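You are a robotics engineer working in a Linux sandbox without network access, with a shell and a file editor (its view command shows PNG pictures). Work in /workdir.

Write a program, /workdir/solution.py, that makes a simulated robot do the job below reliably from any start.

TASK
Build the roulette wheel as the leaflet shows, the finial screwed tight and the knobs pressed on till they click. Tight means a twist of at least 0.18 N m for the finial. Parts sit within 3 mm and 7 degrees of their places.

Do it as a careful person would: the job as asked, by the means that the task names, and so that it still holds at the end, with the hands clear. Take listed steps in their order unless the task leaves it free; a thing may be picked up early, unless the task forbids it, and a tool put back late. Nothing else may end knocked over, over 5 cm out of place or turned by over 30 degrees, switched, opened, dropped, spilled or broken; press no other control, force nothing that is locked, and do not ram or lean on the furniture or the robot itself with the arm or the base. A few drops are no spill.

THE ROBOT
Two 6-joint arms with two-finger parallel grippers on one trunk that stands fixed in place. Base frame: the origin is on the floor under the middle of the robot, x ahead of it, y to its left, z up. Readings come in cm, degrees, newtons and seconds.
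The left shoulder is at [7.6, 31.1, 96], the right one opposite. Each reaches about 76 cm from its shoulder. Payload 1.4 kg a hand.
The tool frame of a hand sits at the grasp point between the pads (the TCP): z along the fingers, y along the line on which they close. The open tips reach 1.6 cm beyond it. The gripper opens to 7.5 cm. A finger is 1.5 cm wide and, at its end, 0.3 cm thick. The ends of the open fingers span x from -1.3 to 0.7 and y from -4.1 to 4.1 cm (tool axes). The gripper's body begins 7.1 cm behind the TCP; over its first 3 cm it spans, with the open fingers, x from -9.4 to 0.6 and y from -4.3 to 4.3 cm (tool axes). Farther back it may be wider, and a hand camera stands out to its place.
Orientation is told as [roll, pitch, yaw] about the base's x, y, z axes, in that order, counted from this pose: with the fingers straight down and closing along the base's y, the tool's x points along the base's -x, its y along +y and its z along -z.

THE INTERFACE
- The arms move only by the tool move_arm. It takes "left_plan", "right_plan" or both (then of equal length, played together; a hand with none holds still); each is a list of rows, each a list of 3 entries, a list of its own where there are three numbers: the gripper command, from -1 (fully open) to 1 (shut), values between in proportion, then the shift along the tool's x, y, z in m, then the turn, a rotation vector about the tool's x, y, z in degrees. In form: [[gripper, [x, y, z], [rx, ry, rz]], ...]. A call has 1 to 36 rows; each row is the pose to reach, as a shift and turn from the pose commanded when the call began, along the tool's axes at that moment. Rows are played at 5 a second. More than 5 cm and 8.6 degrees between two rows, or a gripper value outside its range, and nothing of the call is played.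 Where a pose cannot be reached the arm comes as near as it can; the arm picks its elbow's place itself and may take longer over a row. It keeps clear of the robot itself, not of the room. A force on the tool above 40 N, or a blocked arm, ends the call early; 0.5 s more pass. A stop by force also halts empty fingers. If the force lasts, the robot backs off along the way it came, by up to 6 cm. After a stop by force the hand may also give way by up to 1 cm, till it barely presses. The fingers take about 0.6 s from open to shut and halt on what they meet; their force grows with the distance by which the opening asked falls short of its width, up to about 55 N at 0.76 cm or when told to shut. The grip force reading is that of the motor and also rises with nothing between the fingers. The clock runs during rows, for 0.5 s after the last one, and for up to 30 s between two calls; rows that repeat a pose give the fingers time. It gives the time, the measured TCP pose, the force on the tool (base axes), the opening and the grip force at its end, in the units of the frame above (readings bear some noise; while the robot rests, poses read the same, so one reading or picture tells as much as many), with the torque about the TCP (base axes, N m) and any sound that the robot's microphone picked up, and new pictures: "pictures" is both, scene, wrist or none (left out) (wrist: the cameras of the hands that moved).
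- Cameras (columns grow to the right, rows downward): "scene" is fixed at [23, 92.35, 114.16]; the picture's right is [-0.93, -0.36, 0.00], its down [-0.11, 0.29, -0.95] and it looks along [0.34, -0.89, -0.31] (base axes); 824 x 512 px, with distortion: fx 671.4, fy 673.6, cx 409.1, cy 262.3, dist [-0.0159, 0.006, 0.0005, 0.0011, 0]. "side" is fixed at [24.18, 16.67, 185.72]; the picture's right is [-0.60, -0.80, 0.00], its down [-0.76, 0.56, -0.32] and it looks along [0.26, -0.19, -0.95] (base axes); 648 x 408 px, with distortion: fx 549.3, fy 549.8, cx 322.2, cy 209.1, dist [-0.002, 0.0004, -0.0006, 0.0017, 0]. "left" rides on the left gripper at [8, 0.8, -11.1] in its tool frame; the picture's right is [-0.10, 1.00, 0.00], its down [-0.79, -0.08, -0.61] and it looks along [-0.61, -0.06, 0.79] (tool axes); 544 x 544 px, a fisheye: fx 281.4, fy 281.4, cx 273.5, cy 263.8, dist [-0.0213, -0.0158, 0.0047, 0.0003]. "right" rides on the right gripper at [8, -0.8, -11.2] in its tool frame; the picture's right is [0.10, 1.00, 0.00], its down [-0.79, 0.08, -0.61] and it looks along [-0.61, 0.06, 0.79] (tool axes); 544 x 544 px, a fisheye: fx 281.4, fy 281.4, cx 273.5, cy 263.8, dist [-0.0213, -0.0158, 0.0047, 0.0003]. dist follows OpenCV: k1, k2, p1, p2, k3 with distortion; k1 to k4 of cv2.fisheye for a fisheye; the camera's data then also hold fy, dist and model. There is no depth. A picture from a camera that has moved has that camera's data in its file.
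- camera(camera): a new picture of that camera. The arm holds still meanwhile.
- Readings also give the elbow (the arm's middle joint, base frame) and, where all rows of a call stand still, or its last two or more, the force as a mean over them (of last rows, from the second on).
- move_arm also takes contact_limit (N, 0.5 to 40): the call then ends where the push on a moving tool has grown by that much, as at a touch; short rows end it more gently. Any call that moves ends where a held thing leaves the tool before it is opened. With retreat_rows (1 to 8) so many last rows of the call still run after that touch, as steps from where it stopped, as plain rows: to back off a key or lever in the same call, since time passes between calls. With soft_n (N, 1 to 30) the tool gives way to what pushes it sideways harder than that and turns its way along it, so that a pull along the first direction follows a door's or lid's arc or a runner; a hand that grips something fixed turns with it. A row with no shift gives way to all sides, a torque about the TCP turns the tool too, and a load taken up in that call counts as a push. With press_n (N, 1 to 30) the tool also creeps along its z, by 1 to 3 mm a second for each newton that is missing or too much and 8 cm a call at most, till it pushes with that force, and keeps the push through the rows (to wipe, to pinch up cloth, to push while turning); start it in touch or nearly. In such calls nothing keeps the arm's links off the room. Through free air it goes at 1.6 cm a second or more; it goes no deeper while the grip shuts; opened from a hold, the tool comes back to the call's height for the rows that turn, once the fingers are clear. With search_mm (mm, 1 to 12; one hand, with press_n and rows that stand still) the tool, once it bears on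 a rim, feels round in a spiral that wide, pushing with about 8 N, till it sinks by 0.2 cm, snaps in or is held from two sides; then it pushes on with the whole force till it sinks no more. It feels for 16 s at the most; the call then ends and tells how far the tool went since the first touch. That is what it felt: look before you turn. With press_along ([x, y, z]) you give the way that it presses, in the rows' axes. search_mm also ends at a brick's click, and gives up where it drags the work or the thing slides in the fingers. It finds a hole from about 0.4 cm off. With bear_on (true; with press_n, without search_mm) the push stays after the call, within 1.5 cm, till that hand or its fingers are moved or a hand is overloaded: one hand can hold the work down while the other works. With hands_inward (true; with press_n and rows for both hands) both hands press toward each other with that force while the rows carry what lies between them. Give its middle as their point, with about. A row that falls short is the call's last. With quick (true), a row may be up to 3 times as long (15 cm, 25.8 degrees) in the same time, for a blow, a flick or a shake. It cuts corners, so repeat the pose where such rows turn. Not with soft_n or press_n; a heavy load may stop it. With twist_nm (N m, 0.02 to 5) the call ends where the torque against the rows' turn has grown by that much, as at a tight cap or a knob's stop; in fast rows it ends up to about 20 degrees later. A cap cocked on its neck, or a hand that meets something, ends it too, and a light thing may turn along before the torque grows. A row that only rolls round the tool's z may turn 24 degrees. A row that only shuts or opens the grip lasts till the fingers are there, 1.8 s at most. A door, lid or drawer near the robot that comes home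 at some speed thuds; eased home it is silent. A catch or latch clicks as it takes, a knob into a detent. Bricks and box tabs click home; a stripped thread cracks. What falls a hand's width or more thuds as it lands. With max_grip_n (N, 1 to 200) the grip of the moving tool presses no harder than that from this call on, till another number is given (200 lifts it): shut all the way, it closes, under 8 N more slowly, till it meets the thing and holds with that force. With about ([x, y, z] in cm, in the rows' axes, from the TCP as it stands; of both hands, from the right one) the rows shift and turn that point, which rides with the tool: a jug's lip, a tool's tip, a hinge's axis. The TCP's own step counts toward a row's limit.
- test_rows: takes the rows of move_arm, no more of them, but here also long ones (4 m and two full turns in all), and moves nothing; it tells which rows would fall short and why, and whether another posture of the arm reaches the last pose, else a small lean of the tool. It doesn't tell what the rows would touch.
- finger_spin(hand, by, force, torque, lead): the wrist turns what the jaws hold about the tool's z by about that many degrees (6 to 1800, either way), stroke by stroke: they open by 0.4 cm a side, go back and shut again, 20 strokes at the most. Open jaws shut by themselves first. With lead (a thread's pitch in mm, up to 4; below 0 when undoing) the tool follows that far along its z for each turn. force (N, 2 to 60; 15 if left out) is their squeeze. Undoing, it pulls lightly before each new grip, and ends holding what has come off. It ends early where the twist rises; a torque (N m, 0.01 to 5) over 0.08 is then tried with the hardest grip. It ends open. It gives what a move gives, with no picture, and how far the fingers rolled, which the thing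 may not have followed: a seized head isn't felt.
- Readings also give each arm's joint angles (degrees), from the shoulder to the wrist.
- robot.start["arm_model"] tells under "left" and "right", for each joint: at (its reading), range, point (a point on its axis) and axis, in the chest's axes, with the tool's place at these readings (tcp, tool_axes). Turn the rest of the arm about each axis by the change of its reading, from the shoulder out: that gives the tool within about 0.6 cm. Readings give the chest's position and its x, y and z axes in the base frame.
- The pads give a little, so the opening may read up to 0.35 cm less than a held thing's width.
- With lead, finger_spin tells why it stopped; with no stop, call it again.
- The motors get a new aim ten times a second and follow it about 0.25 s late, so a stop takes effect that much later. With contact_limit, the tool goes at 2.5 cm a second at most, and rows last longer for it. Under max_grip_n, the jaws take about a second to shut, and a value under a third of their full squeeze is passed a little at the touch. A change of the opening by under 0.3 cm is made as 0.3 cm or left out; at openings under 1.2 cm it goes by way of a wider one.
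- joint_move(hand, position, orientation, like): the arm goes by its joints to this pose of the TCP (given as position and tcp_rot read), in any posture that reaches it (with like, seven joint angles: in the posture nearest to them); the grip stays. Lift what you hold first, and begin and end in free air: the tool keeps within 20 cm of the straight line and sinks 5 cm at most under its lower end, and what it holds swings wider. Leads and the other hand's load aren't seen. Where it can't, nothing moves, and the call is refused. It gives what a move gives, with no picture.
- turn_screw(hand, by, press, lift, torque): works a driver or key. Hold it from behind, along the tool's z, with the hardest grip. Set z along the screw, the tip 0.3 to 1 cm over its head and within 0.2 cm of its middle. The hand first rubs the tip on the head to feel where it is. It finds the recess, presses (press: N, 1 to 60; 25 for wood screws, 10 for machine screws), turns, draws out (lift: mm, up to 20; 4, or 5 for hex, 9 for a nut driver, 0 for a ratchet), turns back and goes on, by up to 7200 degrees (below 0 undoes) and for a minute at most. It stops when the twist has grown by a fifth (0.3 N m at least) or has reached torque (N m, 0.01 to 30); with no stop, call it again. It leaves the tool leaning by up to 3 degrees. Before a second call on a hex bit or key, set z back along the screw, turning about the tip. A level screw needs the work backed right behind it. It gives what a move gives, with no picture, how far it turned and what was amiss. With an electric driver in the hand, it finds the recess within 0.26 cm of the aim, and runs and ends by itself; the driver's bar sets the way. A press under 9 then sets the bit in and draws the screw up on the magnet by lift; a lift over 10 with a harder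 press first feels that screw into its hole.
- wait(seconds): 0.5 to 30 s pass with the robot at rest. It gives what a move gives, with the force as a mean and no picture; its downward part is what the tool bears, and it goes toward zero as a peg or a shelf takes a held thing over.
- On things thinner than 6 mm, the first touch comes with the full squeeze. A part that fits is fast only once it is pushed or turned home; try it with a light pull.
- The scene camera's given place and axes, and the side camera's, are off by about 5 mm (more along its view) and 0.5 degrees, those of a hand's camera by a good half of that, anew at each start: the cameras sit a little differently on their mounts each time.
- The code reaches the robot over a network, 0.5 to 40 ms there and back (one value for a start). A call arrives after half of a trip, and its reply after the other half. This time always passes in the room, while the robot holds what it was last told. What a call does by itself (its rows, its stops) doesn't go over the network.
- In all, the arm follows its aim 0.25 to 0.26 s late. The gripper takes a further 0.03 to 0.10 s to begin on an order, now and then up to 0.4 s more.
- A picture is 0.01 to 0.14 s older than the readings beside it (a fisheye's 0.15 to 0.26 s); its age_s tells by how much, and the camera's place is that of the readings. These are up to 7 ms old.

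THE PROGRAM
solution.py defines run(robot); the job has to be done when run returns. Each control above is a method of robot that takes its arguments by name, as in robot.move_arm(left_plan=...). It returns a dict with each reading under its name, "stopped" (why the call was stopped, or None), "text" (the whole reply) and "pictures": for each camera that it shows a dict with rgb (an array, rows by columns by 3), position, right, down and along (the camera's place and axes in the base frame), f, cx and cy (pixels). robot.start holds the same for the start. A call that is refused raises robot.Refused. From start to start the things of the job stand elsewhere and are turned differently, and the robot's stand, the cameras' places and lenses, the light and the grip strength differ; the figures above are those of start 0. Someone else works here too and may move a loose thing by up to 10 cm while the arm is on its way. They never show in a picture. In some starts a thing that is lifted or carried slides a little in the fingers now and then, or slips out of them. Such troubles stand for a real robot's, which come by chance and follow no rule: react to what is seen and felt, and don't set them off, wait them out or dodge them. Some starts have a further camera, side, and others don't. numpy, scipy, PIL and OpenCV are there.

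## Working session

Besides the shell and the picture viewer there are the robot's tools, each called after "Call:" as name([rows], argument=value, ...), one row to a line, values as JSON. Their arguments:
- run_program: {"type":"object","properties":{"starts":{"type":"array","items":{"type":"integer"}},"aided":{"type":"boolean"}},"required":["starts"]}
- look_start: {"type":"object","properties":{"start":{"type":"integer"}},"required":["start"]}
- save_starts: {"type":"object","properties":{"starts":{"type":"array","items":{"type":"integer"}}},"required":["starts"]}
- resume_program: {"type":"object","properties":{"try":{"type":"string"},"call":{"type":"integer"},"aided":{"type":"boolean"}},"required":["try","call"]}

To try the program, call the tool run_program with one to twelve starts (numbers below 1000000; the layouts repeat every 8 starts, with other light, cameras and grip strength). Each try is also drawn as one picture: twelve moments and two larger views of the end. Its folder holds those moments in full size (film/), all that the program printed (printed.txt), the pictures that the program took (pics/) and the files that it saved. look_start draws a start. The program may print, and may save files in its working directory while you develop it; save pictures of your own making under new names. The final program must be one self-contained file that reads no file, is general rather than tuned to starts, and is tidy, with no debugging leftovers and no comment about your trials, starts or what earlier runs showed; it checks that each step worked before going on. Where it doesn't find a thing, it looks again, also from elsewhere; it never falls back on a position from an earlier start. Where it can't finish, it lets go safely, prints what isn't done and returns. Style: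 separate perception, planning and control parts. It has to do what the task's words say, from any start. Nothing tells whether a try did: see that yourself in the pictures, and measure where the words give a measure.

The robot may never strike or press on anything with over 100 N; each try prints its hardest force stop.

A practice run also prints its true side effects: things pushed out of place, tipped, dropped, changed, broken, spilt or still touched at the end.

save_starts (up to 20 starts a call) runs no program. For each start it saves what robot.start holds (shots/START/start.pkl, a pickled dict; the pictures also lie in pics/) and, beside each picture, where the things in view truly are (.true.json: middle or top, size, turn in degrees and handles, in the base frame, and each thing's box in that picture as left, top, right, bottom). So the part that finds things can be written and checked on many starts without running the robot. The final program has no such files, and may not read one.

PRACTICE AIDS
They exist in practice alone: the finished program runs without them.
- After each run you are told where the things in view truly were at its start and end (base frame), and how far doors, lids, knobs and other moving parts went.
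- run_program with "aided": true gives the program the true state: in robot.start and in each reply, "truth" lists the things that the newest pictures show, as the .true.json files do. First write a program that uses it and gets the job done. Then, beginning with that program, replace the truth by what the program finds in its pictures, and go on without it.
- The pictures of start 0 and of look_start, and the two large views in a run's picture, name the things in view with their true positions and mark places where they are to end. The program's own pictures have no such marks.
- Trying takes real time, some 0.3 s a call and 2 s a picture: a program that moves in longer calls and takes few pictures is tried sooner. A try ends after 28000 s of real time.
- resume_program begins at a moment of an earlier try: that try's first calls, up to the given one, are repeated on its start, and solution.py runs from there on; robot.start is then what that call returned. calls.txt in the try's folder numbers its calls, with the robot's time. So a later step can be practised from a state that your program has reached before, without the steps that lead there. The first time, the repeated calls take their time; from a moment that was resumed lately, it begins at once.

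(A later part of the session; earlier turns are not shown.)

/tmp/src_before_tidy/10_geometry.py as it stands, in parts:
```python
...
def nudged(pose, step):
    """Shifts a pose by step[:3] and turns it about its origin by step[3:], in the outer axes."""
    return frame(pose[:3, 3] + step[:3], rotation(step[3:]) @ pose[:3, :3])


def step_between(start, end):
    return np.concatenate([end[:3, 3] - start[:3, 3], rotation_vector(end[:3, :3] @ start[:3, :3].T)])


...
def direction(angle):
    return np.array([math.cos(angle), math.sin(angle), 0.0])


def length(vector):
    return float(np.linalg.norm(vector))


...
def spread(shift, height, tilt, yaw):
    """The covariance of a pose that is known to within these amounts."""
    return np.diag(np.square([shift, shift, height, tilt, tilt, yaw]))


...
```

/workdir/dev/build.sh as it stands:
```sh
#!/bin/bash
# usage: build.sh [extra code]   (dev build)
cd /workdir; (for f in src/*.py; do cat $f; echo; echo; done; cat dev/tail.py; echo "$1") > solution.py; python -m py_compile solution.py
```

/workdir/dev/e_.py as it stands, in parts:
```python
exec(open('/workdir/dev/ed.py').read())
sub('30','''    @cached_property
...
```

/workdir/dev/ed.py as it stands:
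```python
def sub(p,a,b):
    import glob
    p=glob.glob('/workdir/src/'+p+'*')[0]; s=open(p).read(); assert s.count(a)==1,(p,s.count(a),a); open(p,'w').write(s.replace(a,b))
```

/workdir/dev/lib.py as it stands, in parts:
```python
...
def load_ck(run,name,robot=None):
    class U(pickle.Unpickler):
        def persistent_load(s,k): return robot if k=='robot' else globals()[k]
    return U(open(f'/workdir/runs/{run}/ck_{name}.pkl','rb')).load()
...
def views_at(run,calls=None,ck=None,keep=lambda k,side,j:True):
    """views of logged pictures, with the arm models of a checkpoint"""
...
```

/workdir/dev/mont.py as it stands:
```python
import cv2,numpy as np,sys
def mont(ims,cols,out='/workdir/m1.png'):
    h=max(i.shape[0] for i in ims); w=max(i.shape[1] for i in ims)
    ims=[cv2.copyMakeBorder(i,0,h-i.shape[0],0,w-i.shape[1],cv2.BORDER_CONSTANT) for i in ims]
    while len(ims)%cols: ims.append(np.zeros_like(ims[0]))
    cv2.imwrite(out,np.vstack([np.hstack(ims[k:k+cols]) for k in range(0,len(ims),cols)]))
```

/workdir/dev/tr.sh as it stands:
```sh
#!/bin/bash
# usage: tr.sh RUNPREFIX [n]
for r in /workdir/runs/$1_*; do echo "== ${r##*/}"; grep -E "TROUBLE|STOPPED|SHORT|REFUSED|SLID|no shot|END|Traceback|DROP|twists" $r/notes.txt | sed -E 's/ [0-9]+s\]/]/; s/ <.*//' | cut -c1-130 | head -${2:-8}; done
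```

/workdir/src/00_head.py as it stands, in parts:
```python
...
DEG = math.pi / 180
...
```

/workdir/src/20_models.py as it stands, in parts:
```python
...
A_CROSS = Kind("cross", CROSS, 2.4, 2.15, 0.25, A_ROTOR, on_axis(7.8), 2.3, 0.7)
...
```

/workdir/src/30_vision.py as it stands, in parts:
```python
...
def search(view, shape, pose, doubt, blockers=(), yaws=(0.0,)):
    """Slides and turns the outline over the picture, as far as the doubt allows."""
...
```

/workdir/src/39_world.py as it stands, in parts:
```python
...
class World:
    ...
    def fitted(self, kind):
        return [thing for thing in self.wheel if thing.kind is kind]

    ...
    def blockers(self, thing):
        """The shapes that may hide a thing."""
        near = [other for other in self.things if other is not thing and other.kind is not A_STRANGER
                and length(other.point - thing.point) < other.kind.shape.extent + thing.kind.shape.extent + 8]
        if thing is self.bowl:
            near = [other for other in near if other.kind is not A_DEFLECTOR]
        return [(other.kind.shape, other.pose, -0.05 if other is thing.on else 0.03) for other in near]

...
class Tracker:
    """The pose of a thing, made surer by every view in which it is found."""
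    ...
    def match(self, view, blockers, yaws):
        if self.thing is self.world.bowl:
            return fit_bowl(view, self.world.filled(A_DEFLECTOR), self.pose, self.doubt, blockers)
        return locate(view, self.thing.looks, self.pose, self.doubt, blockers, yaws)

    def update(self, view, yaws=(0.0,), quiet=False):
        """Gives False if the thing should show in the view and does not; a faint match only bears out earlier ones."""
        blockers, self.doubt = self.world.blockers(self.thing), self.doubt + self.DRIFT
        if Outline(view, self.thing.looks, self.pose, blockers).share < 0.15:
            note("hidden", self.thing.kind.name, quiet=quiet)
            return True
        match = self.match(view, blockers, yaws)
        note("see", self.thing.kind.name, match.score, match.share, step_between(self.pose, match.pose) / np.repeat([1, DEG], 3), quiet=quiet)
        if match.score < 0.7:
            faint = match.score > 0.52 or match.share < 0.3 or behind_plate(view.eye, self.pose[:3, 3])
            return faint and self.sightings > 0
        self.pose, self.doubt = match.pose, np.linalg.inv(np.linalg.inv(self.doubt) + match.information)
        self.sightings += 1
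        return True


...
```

```bash
cd /workdir; dev/tr.sh 061 10; for r in runs/061_*; do echo -n "$r snaps: "; grep -c "HEARD.*snap" $r/notes.txt; done
```

```text
== 061_start248
[575] twists 0.05 [0.   0.06 0.09 0.13 0.18 0.2  0.26 0.23 0.25 0.29 0.35]
[773] END
== 061_start249
[309] SLID 0.88 0.89 [-0.12 -0.02  0.21  0.27  1.16  0.04]
[558] twists 0.06 [0.   0.09 0.08 0.12 0.17 0.21 0.18 0.18 0.18 0.22 0.27]
[568] twists 0.06 [0.   0.18 0.27 0.33 0.32]
[634] TROUBLE the cross is not where it was look:2641
[781] END
== 061_start250
[516] twists 0.04 [0.   0.1  0.14 0.17 0.18 0.26 0.31 0.36]
[648] END
== 061_start251
[527] twists 0.06 [0.   0.02 0.1  0.15 0.11 0.14 0.14 0.17 0.18 0.23 0.27]
[536] twists 0.06 [0.   0.24 0.24 0.3  0.33]
[639] TROUBLE the knob is not where it was look:2641
[706] END
== 061_start252
[260] TROUBLE the deflector is not where it was look:2641
[571] twists 0.04 [0.   0.08 0.12 0.14 0.18 0.21 0.31 0.28 0.25 0.17 0.17]
[581] twists 0.04 [0.   0.18 0.2  0.23 0.3  0.34]
[597] TROUBLE the knob is not where it was look:2641
[794] END
== 061_start253
[529] twists 0.04 [0.   0.07 0.16 0.16 0.18 0.23 0.29 0.22 0.3  0.39]
[668] END
== 061_start254
[310] STOPPED move_arm stopped in row 7 (right hand): the held thing left the tool; the commanded pose is now the measured one
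[310] TROUBLE the rotor slipped out of the fingers play:2382
[594] twists 0.05 [0.   0.08 0.08 0.08 0.15 0.17 0.22 0.28 0.26 0.28 0.35]
[753] SLID 0.98 0.53 [ 0.21  0.    0.11  0.16 -0.4   0.05]
[788] END
== 061_start255
[286] SLID 0.85 0.87 [-0.1  -0.    0.24  0.38  0.1   0.07]
[542] twists 0.06 [0.   0.03 0.1  0.12 0.15 0.17 0.22 0.28 0.24 0.27 0.27]
[557] twists 0.06 [0.   0.2  0.23 0.18 0.2  0.17 0.21 0.33 0.29 0.23 0.29]
[684] END
runs/061_start248 snaps: 4
runs/061_start249 snaps: 4
runs/061_start250 snaps: 4
runs/061_start251 snaps: 4
runs/061_start252 snaps: 4
runs/061_start253 snaps: 4
runs/061_start254 snaps: 4
runs/061_start255 snaps: 4
```

View /workdir/runs/061_start253/film.png

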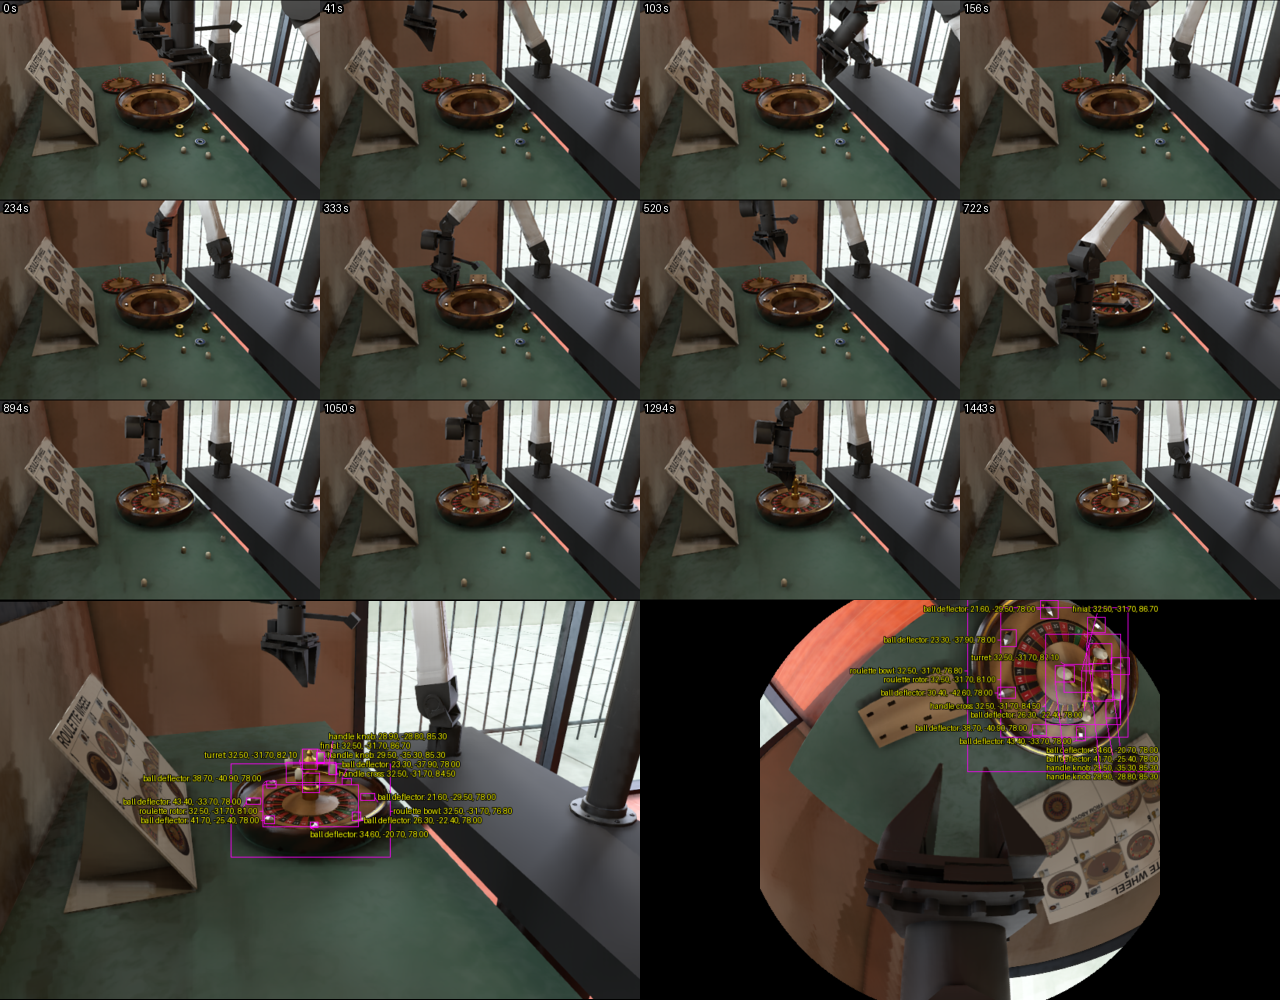

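```bash
cd /workdir; show(){ awk -v a=$2 -v b=$3 '{n=substr($1,2)+0; if(n>=a&&n<=b) print}' runs/$1/notes.txt | sed -E 's/ [0-9]+s\]/]/' | cut -c1-170; echo; }; show 061_start249 622 648; show 061_start252 254 275; show 061_start254 300 345
```

```text
[624] see knob 0.94 1.00 [ 0.19  0.13 -0.26  0.   -0.07  0.  ]
[626] see knob 0.96 1.00 [-0.05  0.07 -0.08  0.11  0.09  0.  ]
[628] see knob 0.90 1.00 [-0.04 -0.01 -0.06  0.14  0.04 -0.02]
[629] closed knob 1.39 [ 0.01 -0.04  0.12]
[631] held 0.93 0.49 [-0.01 -0.    0.04 -0.18 -0.9   0.01]
[634] held 0.97 0.49 [ 0.02  0.01 -0.01  0.3   0.27 -0.03]
[634] see cross 0.69 0.60 [-0.05 -0.04 -0.04  0.27  0.38 -1.03]
[634] TROUBLE the cross is not where it was look:2641 <seat:2739 <put:2712 <attempt:3053 <fetch:3048
[640] bowl [-0.02  0.08 -0.03  0.35  0.5   0.66]
[644] held 0.80 0.49 [ 0.02 -0.05  0.03  0.12 -0.46 -0.01]
[644] see cross 0.76 0.55 [-0.05 -0.07  0.12 -0.18  0.28 -2.03]
[647] held 0.88 0.47 [-0.01  0.    0.04 -0.33 -0.89  0.03]
[647] see cross 0.73 0.49 [-0.02 -0.    0.02 -0.12  0.11  0.2 ]

[254] see tray 0.98 0.63 [-0.22 -0.13  0.09 -0.14  0.29 -0.03]
[254] see deflector 0.86 1.00 [-0.04  0.03  0.01 -0.08  0.08  0.37]
[257] see deflector 0.87 1.00 [ 0.07  0.02 -0.1   0.04  0.17 -0.25]
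[260] see deflector 0.40 1.00 [ 0.06  0.03 -0.07  0.04 -0.08  0.17]
[260] TROUBLE the deflector is not where it was look:2641 <approach:2668 <take:2674 <attempt:3053 <fetch:3047
[271] home deflector 0.90 [ 0.01 -0.01  0.01 -2.46  0.28 -0.54]
[271] PLAN deflector right 4.9 lean 45 yaws -40 7 [ 63.66 -30.65] [42.38  5.72 77.39]
[274] see tray 0.99 0.60 [-0.04 -0.06  0.13 -0.21  0.27 -0.23]
[274] see deflector 0.92 1.00 [-0.04  0.03 -0.02  0.03  0.12 -0.58]

[300] see rotor 0.93 0.94 [ 0.06  0.05 -0.3  -0.16  0.29 -0.02]
[302] see rotor 0.93 0.98 [-0.02  0.06 -0.06 -0.07  0.02  0.  ]
[306] see rotor 0.92 1.00 [-0.04  0.05 -0.01  0.02  0.04  0.04]
[307] closed rotor 0.71 [ 0.08 -0.05  0.19]
[309] held 0.93 0.91 [-0.02 -0.01  0.01  0.06  0.35 -0.08]
[310] STOPPED move_arm stopped in row 7 (right hand): the held thing left the tool; the commanded pose is now the measured one
[310] TROUBLE the rotor slipped out of the fingers play:2382 <follow:2388 <travel:2445 <go:2450 <seat:2738
[343] bowl [ 0.16  0.14 -0.73  0.22 -1.3  -0.02]
[343] large rotor 0.86 [ 67. -11.]
[343] large tray 0.95 [ 56.25 -26.5 ]
[343] large cross 0.96 [33.75 28.75]
[343] spot [26.75 10.  ] 4 [ 8.24 10.49  6.7   2.5  -4.59] [ 0.98  0.99  1.    1.   -0.16]
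[343] spot [19.75  3.  ] 4 [ 4.84  5.32  6.39  2.35 -4.46] [ 0.6   0.57  0.97  1.   -0.21]
[343] spot [21.25 34.25] 4 [ -3.09  -5.8   -1.77   1.98 -24.07] [-0.37 -0.51 -0.24  0.7  -0.81]
[343] spot [24.  18.5] 4 [ -3.7   -5.5   -1.52   2.02 -24.46] [-0.44 -0.5  -0.22  0.77 -0.82]
[343] spot [17.25 21.  ] 2 [ -2.65  -3.79  -1.53   1.99 -12.69] [-0.38 -0.42 -0.22  0.8  -0.69]
[343] spot [19. 17.] 4 [ -2.38  -4.13  -1.     2.   -16.72] [-0.32 -0.44 -0.16  0.77 -0.7 ]
[343] stock [('rot', 66.4, -11.0), ('tra', 55.8, -26.1), ('cro', 33.8, 28.6), ('scr', 67.1, 24.3), ('tur', 26.6, 9.7), ('fin', 19.8, 3.1), ('kno', 21.2, 34.3), ('kno', 24
[343] PLAN rotor right 4.1 lean 40 yaws 17 20 [ 66.36 -11.04] [43.22 -4.07 76.33]
```

```bash
cd /workdir; cat > dev/scores.py <<'EOF'
import glob,re,sys,collections,numpy as np
S=collections.defaultdict(list)
for r in sorted(sum([glob.glob('/workdir/runs/%s_*'%p) for p in sys.argv[1:]],[])):
    per=collections.defaultdict(list)
    for l in open(r+'/notes.txt'):
        m=re.search(r'\] see (\w+) ([\d.]+) ([\d.]+)',l)
        if m: per[m[1]].append(float(m[2])); S[m[1]].append(float(m[2]))
        m=re.search(r'\] held ([\d.]+) ([\d.]+)',l)
        if m: per['held'].append(float(m[1])); S['held'].append(float(m[1]))
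        m=re.search(r'\] confirm (\w+) ([\d.]+) ([\d.]+)',l)
        if m: per['conf'].append(float(m[2])); S['conf '+m[1]].append(float(m[2]))
    print(r[-12:],' '.join('%s %.2f/%.2f'%(k[:3],np.min(v),np.median(v)) for k,v in sorted(per.items())))
for k,v in sorted(S.items()): print(k,len(v),np.percentile(v,[0,2,10,50]).round(2))
EOF
python dev/scores.py 051 058 061
```

```text
051_start148 bea 0.80/0.83 bow 0.73/0.79 con 0.52/0.88 cro 0.66/0.85 def 0.80/0.85 fin 0.75/0.86 hel 0.70/0.89 kno 0.89/0.96 rot 0.86/0.89 tra 0.90/0.99 tur 0.85/0.88
051_start149 bea 0.90/0.90 bow 0.75/0.83 con 0.84/0.95 cro 0.78/0.88 def 0.85/0.93 fin 0.85/0.92 hel 0.82/0.91 kno 0.92/0.97 rot 0.87/0.90 tra 0.97/0.99 tur 0.41/0.91
051_start150 bea 0.81/0.91 bow 0.71/0.80 con 0.79/0.87 cro 0.21/0.84 def 0.81/0.90 fin 0.82/0.85 hel 0.74/0.89 kno 0.60/0.96 rot 0.86/0.92 tra 0.96/0.99 tur 0.86/0.90
051_start151 bea 0.91/0.92 bow 0.78/0.84 con 0.85/0.90 cro 0.74/0.86 def 0.84/0.90 fin 0.81/0.90 hel 0.75/0.89 kno 0.94/0.98 rot 0.85/0.88 tra 0.98/0.99 tur 0.88/0.89
051_start152 bea 0.87/0.88 bow 0.72/0.81 con 0.82/0.88 cro 0.84/0.87 def 0.83/0.89 fin 0.73/0.83 hel 0.76/0.88 kno 0.51/0.94 rot 0.82/0.86 tra 0.99/0.99 tur 0.88/0.88
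051_start153 bea 0.69/0.73 bow 0.63/0.74 con 0.79/0.86 cro 0.77/0.86 def 0.82/0.88 fin 0.77/0.85 hel 0.49/0.90 kno 0.33/0.92 rot 0.86/0.91 tra 0.98/0.98 tur 0.89/0.90
051_start154 bea 0.78/0.82 bow 0.75/0.82 con 0.82/0.89 cro 0.72/0.85 def 0.89/0.93 fin 0.85/0.89 hel 0.76/0.89 kno 0.90/0.95 rot 0.86/0.90 tra 0.98/0.99 tur 0.53/0.90
051_start155 bea 0.92/0.93 bow 0.80/0.86 con 0.83/0.94 cro 0.77/0.87 def 0.87/0.92 fin 0.84/0.88 hel 0.74/0.90 kno 0.94/0.98 rot 0.86/0.89 tra 0.98/0.99 tur 0.90/0.90
058_start240 bea 0.91/0.93 bow 0.68/0.79 con 0.83/0.88 cro 0.85/0.88 def 0.74/0.85 fin 0.81/0.88 hel 0.71/0.89 kno 0.90/0.95 rot 0.84/0.88 tra 0.97/0.99 tur 0.90/0.90
058_start241 bea 0.83/0.88 bow 0.70/0.82 con 0.85/0.93 cro 0.82/0.85 def 0.84/0.93 fin 0.85/0.90 hel 0.79/0.91 kno 0.19/0.94 rot 0.89/0.93 tra 0.99/0.99 tur 0.93/0.96
058_start242 bea 0.84/0.89 bow 0.82/0.86 con 0.83/0.92 cro 0.77/0.82 def 0.84/0.92 fin 0.85/0.88 hel 0.75/0.91 kno 0.91/0.95 rot 0.83/0.89 tra 0.98/0.99 tur 0.88/0.90
058_start243 bea 0.13/0.86 bow 0.82/0.87 con 0.85/0.93 cro 0.75/0.87 def 0.87/0.92 fin 0.85/0.89 hel 0.75/0.91 kno 0.93/0.97 rot 0.87/0.91 tra 0.99/0.99 tur 0.93/0.94
058_start244 bea 0.84/0.89 bow 0.71/0.80 con 0.82/0.87 cro 0.69/0.78 def 0.82/0.85 fin 0.80/0.84 hel 0.66/0.88 kno 0.84/0.94 rot 0.87/0.90 tra 0.99/0.99 tur 0.85/0.87
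058_start245 bea 0.90/0.93 bow 0.78/0.82 con 0.78/0.92 cro 0.81/0.88 def 0.91/0.95 fin 0.85/0.90 hel 0.80/0.92 kno 0.63/0.97 rot 0.86/0.93 tra 0.99/0.99 tur 0.93/0.95
058_start246 bea 0.90/0.91 bow 0.65/0.79 con 0.83/0.91 cro 0.79/0.86 def 0.85/0.92 fin 0.79/0.90 hel 0.82/0.92 kno 0.84/0.95 rot 0.89/0.94 tra 0.94/0.99 tur 0.94/0.95
058_start247 bea 0.88/0.89 bow 0.69/0.77 con 0.87/0.92 cro 0.75/0.86 def 0.89/0.91 fin 0.82/0.89 hel 0.77/0.90 kno 0.88/0.96 rot 0.83/0.89 tra 0.98/0.99 tur 0.91/0.91
061_start248 bea 0.92/0.93 bow 0.69/0.81 con 0.84/0.90 cro 0.88/0.90 def 0.79/0.89 fin 0.83/0.89 hel 0.77/0.90 kno 0.91/0.97 rot 0.87/0.91 tra 0.99/0.99 tur 0.93/0.93
061_start249 bea 0.64/0.74 bow 0.67/0.78 con 0.81/0.87 cro 0.69/0.80 def 0.81/0.88 fin 0.80/0.86 hel 0.75/0.89 kno 0.81/0.94 rot 0.85/0.90 tra 0.98/0.99 tur 0.86/0.88
061_start250 bea 0.85/0.90 bow 0.80/0.88 con 0.85/0.93 cro 0.79/0.88 def 0.86/0.93 fin 0.86/0.91 hel 0.80/0.91 kno 0.89/0.97 rot 0.88/0.89 tra 0.99/0.99 tur 0.90/0.93
061_start251 bea 0.76/0.88 bow 0.74/0.80 con 0.78/0.84 cro 0.72/0.82 def 0.77/0.83 fin 0.81/0.85 hel 0.64/0.81 kno 0.11/0.96 rot 0.82/0.86 tra 0.86/0.99 tur 0.83/0.86
061_start252 bea 0.80/0.87 bow 0.65/0.79 con 0.83/0.89 cro 0.71/0.85 def 0.40/0.89 fin 0.75/0.83 hel 0.78/0.88 kno 0.38/0.95 rot 0.88/0.91 tra 0.98/0.99 tur 0.88/0.89
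061_start253 bea 0.92/0.92 bow 0.77/0.85 con 0.86/0.91 cro 0.74/0.85 def 0.84/0.91 fin 0.84/0.89 hel 0.72/0.90 kno 0.89/0.95 rot 0.83/0.87 tra 0.99/0.99 tur 0.89/0.92
061_start254 bea 0.91/0.94 bow 0.69/0.81 con 0.82/0.90 cro 0.77/0.86 def 0.84/0.93 fin 0.83/0.88 hel 0.75/0.91 kno 0.66/0.96 rot 0.87/0.93 tra 0.95/0.99 tur 0.88/0.91
061_start255 bea 0.89/0.90 bow 0.74/0.82 con 0.84/0.87 cro 0.75/0.83 def 0.81/0.86 fin 0.79/0.85 hel 0.69/0.85 kno 0.91/0.94 rot 0.82/0.86 tra 0.97/0.99 tur 0.84/0.86
bearing 65 [0.13 0.33 0.79 0.9 ]
bowl 763 [0.63 0.69 0.75 0.81]
conf bearing 24 [0.85 0.85 0.86 0.92]
conf cross 24 [0.79 0.8  0.83 0.88]
conf deflector 192 [0.78 0.82 0.85 0.92]
conf finial 25 [0.52 0.66 0.82 0.88]
conf rotor 24 [0.84 0.85 0.86 0.89]
conf turret 24 [0.78 0.8  0.82 0.84]
cross 277 [0.21 0.71 0.76 0.86]
deflector 585 [0.4  0.81 0.83 0.9 ]
finial 316 [0.73 0.79 0.82 0.88]
held 1247 [0.49 0.74 0.81 0.9 ]
knob 342 [0.11 0.62 0.9  0.96]
rotor 328 [0.82 0.83 0.86 0.9 ]
tray 195 [0.86 0.95 0.98 0.99]
turret 77 [0.41 0.69 0.86 0.9 ]
```

```bash
cd /workdir; grep -E "see bearing|PLAN bearing|closed bearing" runs/061_start249/notes.txt runs/051_start153/notes.txt | cut -c1-170; for r in runs/06[01]_* runs/058_* runs/051_*; do grep -B12 -E "see bowl 0\.(6|70|71)" $r/notes.txt | grep -E "see bowl 0\.(6|70|71)|PLAN|shift" | sed -E "s/ [0-9]+s\]/]/; s/^/${r##*start} /" | cut -c1-100; done | head -60; cat dev/lp.py | head -30
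```

```text
runs/061_start249/notes.txt:[290 455s] PLAN bearing right 7.1 lean -10 yaws 0 -264 [17.03 11.86] [41.95 -3.67 75.45]
runs/061_start249/notes.txt:[293 461s] see bearing 0.85 1.00 [0.01 0.3  0.38 0.13 0.38 0.03]
runs/061_start249/notes.txt:[296 464s] see bearing 0.64 1.00 [ 0.04 -0.04 -0.07 -0.09  0.03  0.02]
runs/061_start249/notes.txt:[304 472s] closed bearing 3.07 [0.06 0.04 0.04]
runs/051_start153/notes.txt:[289 564s] PLAN bearing right 6.7 lean -5 yaws 0 81 [16.98 11.9 ] [41.76 -3.78 74.99]
runs/051_start153/notes.txt:[292 571s] see bearing 0.77 1.00 [-0.03  0.23  0.32  0.06  0.39  0.  ]
runs/051_start153/notes.txt:[295 575s] see bearing 0.69 1.00 [-0.24  0.02 -0.25  0.05  0.46  0.02]
runs/051_start153/notes.txt:[304 586s] closed bearing 3.08 [0.01 0.08 0.06]
248 [155] PLAN deflector right 5.6 lean 45 yaws -270 8 [ 52.93 -24.4 ] [62.48  0.12 77.12]
248 [173] see bowl 0.69 0.37 [ 0.03 -0.11 -0.09  0.22 -0.1   0.12]
248 [183] see bowl 0.71 0.38 [-0.04  0.16 -0.04 -0.74 -0.64 -1.43]
249 [135] see bowl 0.67 0.39 [-0.    0.04  0.01  0.09  0.02  0.11]
249 [319] PLAN rotor right 6.0 lean 50 yaws 17 36 [ 70.55 -10.65] [42.   -3.82 76.49]
249 [335] see bowl 0.71 0.43 [ 0.04 -0.06 -0.05  0.03 -0.19 -0.35]
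252 [95] see bowl 0.71 0.41 [-0.02 -0.02  0.01  0.03  0.08  0.06]
252 [271] PLAN deflector right 4.9 lean 45 yaws -40 7 [ 63.66 -30.65] [42.38  5.72 77.39]
252 [286] see bowl 0.69 0.64 [ 0.06 -0.04 -0.06  0.14  0.08 -0.03]
252 [296] see bowl 0.70 0.65 [ 0.07 -0.05 -0.01  0.17  0.23  0.05]
252 [321] PLAN rotor right 6.6 lean 53 yaws 13 33 [ 72.55 -14.38] [43.65 -5.34 76.32]
252 [335] see bowl 0.71 0.27 [ 0.02  0.14 -0.08  0.8   0.92 -0.32]
252 [337] see bowl 0.65 0.38 [ 0.08  0.01  0.01 -0.14 -0.27 -0.13]
254 [94] see bowl 0.69 0.39 [-0.01  0.05  0.04  0.08  0.06  0.05]
254 [117] see bowl 0.71 0.39 [-0.01 -0.02 -0.01 -0.    0.03  0.08]
240 [71] PLAN deflector right 2.7 lean 30 yaws 90 -2 [ 48.34 -20.08] [59.32 -7.93 77.5 ]
240 [86] see bowl 0.71 0.58 [-0.04  0.12 -0.    0.07  0.09  0.04]
240 [94] see bowl 0.71 0.61 [-0.03 -0.1  -0.01 -0.12  0.02 -0.07]
240 [154] PLAN deflector right 5.6 lean 45 yaws -270 9 [ 52.98 -24.76] [62.36  0.14 77.5 ]
240 [171] see bowl 0.68 0.36 [-0.07  0.14 -0.03 -0.18 -0.05 -0.37]
240 [178] see bowl 0.68 0.38 [-0.05  0.11 -0.07 -0.17 -0.36 -0.41]
241 [123] see bowl 0.70 0.39 [-0.05 -0.12  0.02 -0.12 -0.26 -0.5 ]
244 [315] PLAN rotor right 6.7 lean 50 yaws 13 36 [ 72.5  -14.38] [42.41 -3.29 76.4 ]
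244 [336] see bowl 0.71 0.40 [-0.04  0.   -0.03  0.21 -0.13 -0.32]
246 [71] PLAN deflector right 5.3 lean 45 yaws -53 -268 [ 59.22 -33.03] [46.22 16.08 77.46]
246 [86] see bowl 0.71 0.38 [-0.04  0.02 -0.08 -0.04  0.13  0.12]
246 [93] see bowl 0.65 0.40 [ 0.01  0.29 -0.04 -0.21 -0.15 -0.2 ]
246 [117] see bowl 0.68 0.38 [ 0.01  0.    0.04 -0.    0.05 -0.11]
246 [353] PLAN rotor right 5.4 lean 45 yaws 14 21 [ 69.97 -13.85] [43.16 -3.49 76.46]
246 [371] see bowl 0.69 0.42 [-0.12  0.07 -0.05 -0.07 -0.18 -0.13]
247 [159] PLAN deflector right 0.1 lean 10 yaws -81 42 [ 25.4  -60.87] [ 41.39 -24.17  77.17]
247 [174] see bowl 0.69 0.38 [ 0.03 -0.03 -0.01  0.13 -0.06  0.1 ]
150 [101] see bowl 0.71 0.39 [-0.07  0.09 -0.01  0.06 -0.04  0.09]
153 [98] see bowl 0.67 0.40 [-0.   -0.01 -0.04 -0.04  0.18 -0.07]
153 [98] PLAN deflector right 5.1 lean 45 yaws -47 -269 [ 59.13 -29.25] [46.42 15.44 77.03]
153 [114] see bowl 0.68 0.37 [-0.06  0.04 -0.05 -0.04  0.34  0.3 ]
153 [123] see bowl 0.68 0.37 [-0.04  0.07 -0.01 -0.02  0.32  0.46]
153 [131] see bowl 0.66 0.38 [-0.06  0.05 -0.08  0.14  0.25  0.38]
153 [204] PLAN deflector right 2.0 lean 25 yaws -48 1 [ 59.21 -22.42] [35.56  4.11 76.87]
153 [220] see bowl 0.67 0.73 [-0.05  0.03 -0.06  0.01  0.01  0.04]
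153 [227] see bowl 0.67 0.75 [-0.09  0.01 -0.07  0.03  0.12  0.04]
153 [319] PLAN rotor right 6.2 lean 50 yaws 17 36 [ 70.65 -10.36] [41.94 -3.87 76.03]
153 [335] see bowl 0.63 0.37 [-0.05 -0.   -0.01  0.11 -0.44 -0.17]
# usage: lp.py run:call ... [cols]  -> montage of logged pictures (the last picture at or before each call)
import sys,pickle,numpy as np,cv2
from mont import mont
def pics(run,calls):
    f=open(f'/workdir/runs/{run}/log.pkl','rb'); pickle.load(f); out={}; k=0; last=None
    while k<max(calls):
        try: n,kw,rep=pickle.load(f)
        except Exception: break
        k+=1
        if n=='camera': last=list(rep['pictures'].values())[0]['rgb']
        if k in calls: out[k]=last
    return [out[c] for c in calls]
if __name__=='__main__':
    ims=[]
    for a in sys.argv[1:]:
        run,c=a.split(':'); run=run.replace('_','_start'); c=[int(x) for x in c.split(',')]
        for k,im in zip(c,pics(run,c)):
            im=(255*(im[:400,:,::-1]/255.)**0.75).astype(np.uint8).copy(); cv2.putText(im,str(k),(4,16),0,.6,(255,255,255)); ims.append(im)
    mont(ims,3)
```

```bash
cd /workdir; grep -h TROUBLE runs/04[6-9]_*/notes.txt runs/05[18]_*/notes.txt runs/061_*/notes.txt | sed -E 's/.*TROUBLE //; s/ [a-z_]+:[0-9]+.*//' | sort | uniq -c | sort -rn; cd dev; python lp.py 061_249:296,135,634 051_153:335,220 061_252:260; cat lib.py | head -60
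```

```text
     13 the knob is where no arm can take it from
     10 the rotor is where no arm can take it from
      7 the knob is not where it was
      6 the left arm was stopped: out of reach
      6 the knob is nowhere to be seen
      5 the finial is not where it was
      3 the turret is not where it was
      3 the cross is not where it was
      3 a knob does not click on
      2 the turret slipped out of the fingers
      2 the rotor slipped out of the fingers
      2 the rotor sits askew in the fingers
      2 the finial does not come tight
      2 the bowl is not where it was
      2 the bearing is not where it was
      1 the rotor is not where it was
      1 the right arm was stopped: out of reach
      1 the finial is where no arm can take it from
      1 the finial does not seem to sit in its seat
      1 the deflector is not where it was
      1 the deflector does not seem to sit in its seat
      1 the deflector does not go into its seat
"""loads src modules into one namespace for dev scripts"""
import glob,os,pickle,sys,time
for _f in sorted(glob.glob('/workdir/src/*.py')): exec(compile(open(_f).read(),_f,'exec'),globals())
np.set_printoptions(precision=2,suppress=True,linewidth=200)
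from mont import mont
def crop(view,P,r,size=400,matches=(),gamma=0.7):
    u=view.project(np.array(P,float)); h=2*r*281/length(view.eye-P); s=size/h
    M=np.array([[s,0,size/2-s*u[0]],[0,s,size/2-s*u[1]]])
    im=cv2.warpAffine((255*(view.rgb[:,:,::-1]/255.)**gamma).astype(np.uint8),M,(size,size),flags=cv2.INTER_CUBIC)
    for m in matches:
        if m.outline is None: continue
        px=view.project(carry(m.pose,m.outline.rows[:,:3])) @M[:,:2].T+M[:,2]
        for p,w in zip(px,m.weights): cv2.circle(im,tuple(np.round(p*8).astype(int)),12,(0,0,255) if w>.4 else (255,0,0),-1,cv2.LINE_AA,3)
        cv2.putText(im,'%.2f'%m.score,(2,14),0,.5,(255,255,255))
    return im
BASES={'left':np.array([6,30,96.]),'right':np.array([6,-30,96.])}
def read_pose_(rep,side): return frame(rep[side+'_position'],Rotation.from_euler('xyz',rep[side+'_tcp_rot'],degrees=True).as_matrix()@HAND_DOWN)
def cam_pose_(pic):
    u,_,vt=np.linalg.svd(np.array([pic['right'],pic['down'],pic['along']],float).T); return frame(pic['position'],u@vt)
def logpics(run,tag=None): return [e for e in pickle.load(open(f'/workdir/runs/{run}/log.pkl','rb')) if e['kind']=='pic' and (tag is None or e['tag']==tag)]
import traceback
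def note(*a,quiet=False): print(*a)
def load_ck(run,name,robot=None):
    class U(pickle.Unpickler):
        def persistent_load(s,k): return robot if k=='robot' else globals()[k]
    return U(open(f'/workdir/runs/{run}/ck_{name}.pkl','rb')).load()
def load_log(run):
    f=open(f'/workdir/runs/{run}/log.pkl','rb'); first=pickle.load(f)
    if not isinstance(first,dict): return first
    L=[]
    while True:
        try: L.append(pickle.load(f))
        except Exception: return first,L
class ReplayEnd(Exception): pass
class Replay:
    class Refused(Exception): pass
    def __init__(s,run,at=0):
        s.start,s.log=load_log(run); s.i=at
    def __getattr__(s,name):
        if name.startswith('_'): raise AttributeError(name)
        def call(**kw):
            if s.i>=len(s.log) or s.log[s.i][0]!=name: raise ReplayEnd((s.i,name))
            s.i+=1; return s.log[s.i-1][2]
        return call
import json
KINDS={'bowl':A_BOWL,'bearing':A_BEARING,'rotor':A_ROTOR,'turret':A_TURRET,'cross':A_CROSS,'deflector':A_DEFLECTOR,'finial':A_FINIAL,'knob':A_KNOB}
def tpose(t): return upright([*t['centre'][:2],t['foot_top_z'][0]],t['yaw']*DEG)
def true_things(k):
    seen={}
    for f in glob.glob(f'/workdir/shots/{k}/pics/*.true.json')+glob.glob(f'/workdir/shots/{k}/*.true.json'):
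        j=json.load(open(f)); j=j if isinstance(j,list) else [v for v in j.values() if isinstance(v,list)][0]
        for t in j: seen[(t['name'],tuple(t['centre']))]=t
    T=[Thing(KINDS[t['name'].split()[-1]],tpose(t)) for t in seen.values()]
    d=[t.pose for t in T if t.kind is A_DEFLECTOR]; m=np.mean([p[:3,3] for p in d],0); m[2]=74
    return T+[Thing(A_TRAY,upright(m,yaw_of(d[0])))]
def ideal(side): return ArmModel(BASES[side],frame((8,.8 if side=='left' else -.8,-11.1)),None)
def load_survey(r):
    d=pickle.load(open('/workdir/dev/surveys.pkl','rb'))[r]; M=[]
    for b,m,e in d['models']: M.append(ArmModel(b,m,d['shots'][0][1])); M[-1].errors=e
    shots=[Shot(M[k],p,j,g) for k,p,j,g in d['shots']]
```

View /workdir/m1.png

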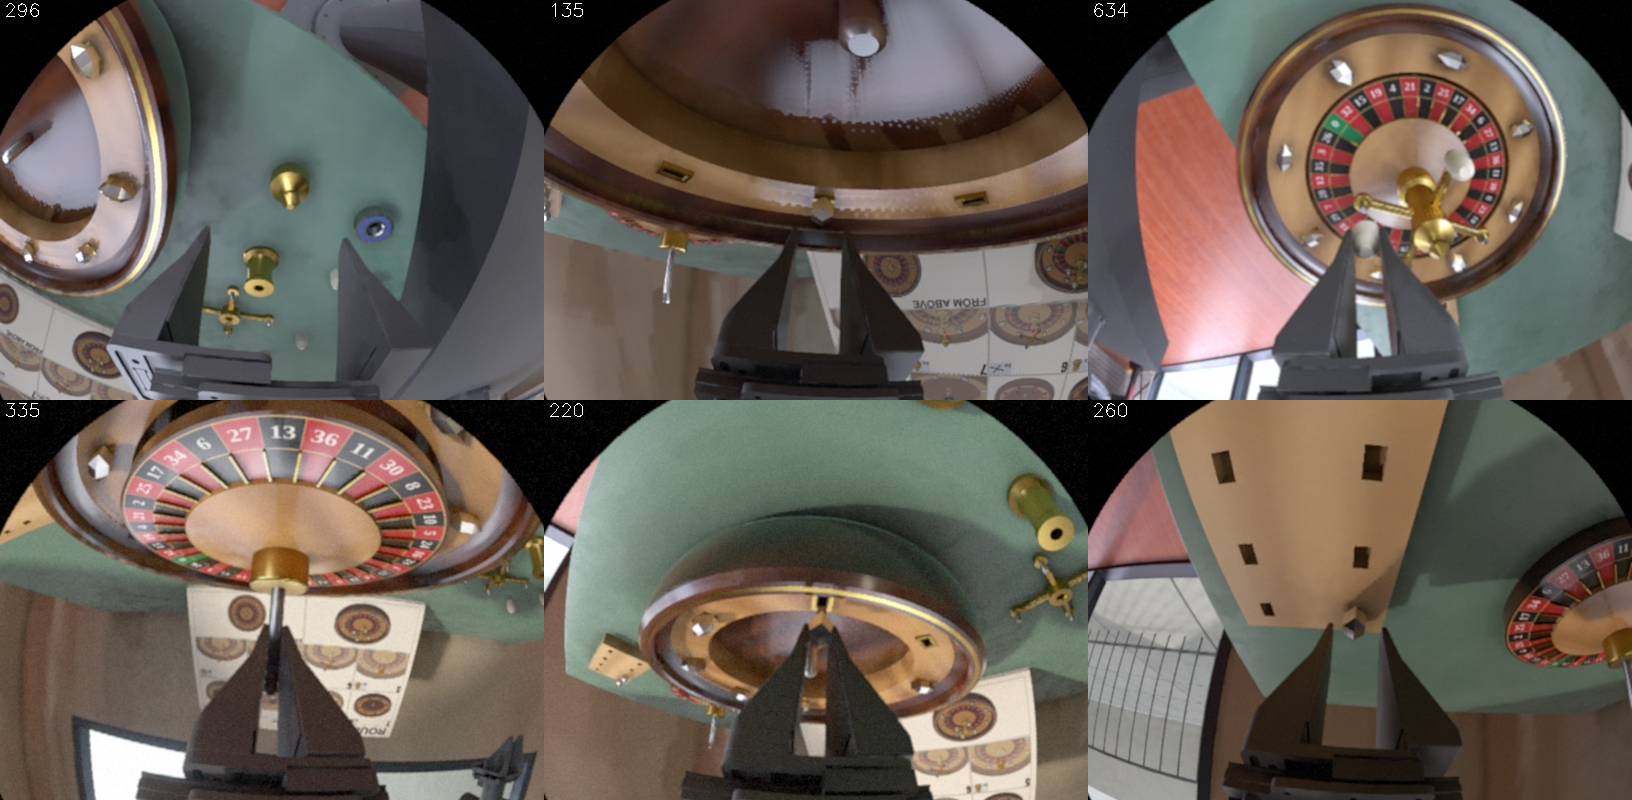

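```bash
cd /workdir/dev; sed -n 60,120p lib.py; ls ../runs/061_start249 | head -50 | tr '\n' ' '
```

```text
    shots=[Shot(M[k],p,j,g) for k,p,j,g in d['shots']]
    for m in M: m.cloth=cloth_round([s.view() for s in shots if s.model is m],d['bowl'])
    return M,shots,d['bowl']
def views_at(run,calls=None,ck=None,keep=lambda k,side,j:True):
    """views of logged pictures, with the arm models of a checkpoint"""
    cks=sorted(int(f.split('_')[-1][:-4]) for f in glob.glob(f'/workdir/runs/{run}/ck_*.pkl'))
    job=load_ck(run,ck or cks[0]); f=open(f'/workdir/runs/{run}/log.pkl','rb'); last=pickle.load(f); k=0
    while calls is None or k<max(calls):
        try: n,kw,rep=pickle.load(f)
        except Exception: break
        k+=1
        if n!='camera': last=rep; continue
        side=kw['camera']; arm=job.arms[SIDES.index(side)]; j=joints_for(arm.model.base,reading_of(last,side),True)
        if (calls is None or k in calls) and keep(k,arm,j): yield k,side,Shot(arm.model,rep['pictures'][side],j,last[side+'_finger_gap']).view()
calls.txt ck_113.pkl ck_135.pkl ck_157.pkl ck_179.pkl ck_205.pkl ck_228.pkl ck_252.pkl ck_264.pkl ck_290.pkl ck_319.pkl ck_343.pkl ck_369.pkl ck_392.pkl ck_416.pkl ck_530.pkl ck_576.pkl ck_621.pkl ck_634.pkl ck_660.pkl ck_683.pkl ck_71.pkl ck_712.pkl ck_723.pkl ck_751.pkl film film.png log.pkl notes.txt pics printed.txt quiet.txt solution.py 
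```

```bash
cd /workdir/dev; cat > t50.py <<'EOF'
from lib import *
import re
def note(*a,quiet=False): pass
import lib; lib.note=note
rng=np.random.default_rng(0); out={'bowl':[], 'cross':[]}
for run in sys.argv[1:]:
    cks=sorted(int(f.split('_')[-1][:-4]) for f in glob.glob(f'/workdir/runs/{run}/ck_*.pkl'))
    L=[(int(m[1]),m[2],float(m[3])) for l in open(f'/workdir/runs/{run}/notes.txt') for m in [re.match(r'\[(\d+) .*?\] see (bowl|cross) ([\d.]+)',l)] if m]
    want={k:(n,s) for k,n,s in L[::3]}
    for k,side,view in views_at(run,set(want)):
        n,s=want[k]; job=load_ck(run,max(c for c in cks if c<=k)); w=job.world
        th=w.bowl if n=='bowl' else (w.fitted(A_CROSS) or [None])[0]
        if th is None: continue
        def sc(pose):
            t=Tracker(w,th,spread(.5,.3,.4*DEG,(4 if n=='cross' else 2)*DEG),pose)
            m=t.match(view,w.blockers(th),np.array([0,-8,8,-16,16] if n=='cross' else [0])*DEG); return m
        m0=sc(th.pose)
        if m0.score<.6: continue
        res=[]
        for d,yaw in [(2.5,0),(4,0),(6,0),(9,0),(0,22),(0,45)]:
            m=sc(nudged(m0.pose,np.r_[d*direction(rng.uniform(0,7)),0,0,yaw*DEG*(1.5 if n=='cross' and yaw==22 else 1)]))
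            st=step_between(m0.pose,m.pose); ok=length(st[:3])<.4 and abs(st[5])<4*DEG
            res.append(0 if ok or m.share<.15 else m.score)
        out[n].append([m0.score]+res)
for n,v in out.items():
    v=np.array(v); print(n,len(v)); print(np.percentile(v,[5,50,90,100],axis=0))
EOF
time python t50.py 061_start249 061_start252 061_start251 061_start248 051_start153 061_start254
```

```text
bowl 65
[[0.7  0.   0.27 0.27 0.25 0.51 0.61]
 [0.79 0.44 0.39 0.36 0.36 0.61 0.7 ]
 [0.85 0.54 0.45 0.45 0.44 0.68 0.74]
 [0.9  0.59 0.55 0.59 0.51 0.71 0.79]]
cross 16
[[0.67 0.35 0.3  0.44 0.4  0.44 0.43]
 [0.79 0.51 0.48 0.48 0.46 0.52 0.53]
 [0.87 0.59 0.64 0.57 0.52 0.58 0.6 ]
 [0.87 0.65 0.74 0.61 0.53 0.6  0.66]]
real	1m16.452s
user	1m15.290s
sys	0m0.832s
```

```bash
cd /workdir; cat > /tmp/e2.py <<'EOF'
exec(open('/workdir/dev/ed.py').read())
sub('39','''        if match.score < 0.7:
            faint''','''        if match.score < (0.65 if self.thing is self.world.bowl else 0.7):
            faint''')
EOF
python /tmp/e2.py; dev/build.sh
```

```text
(no output)
```

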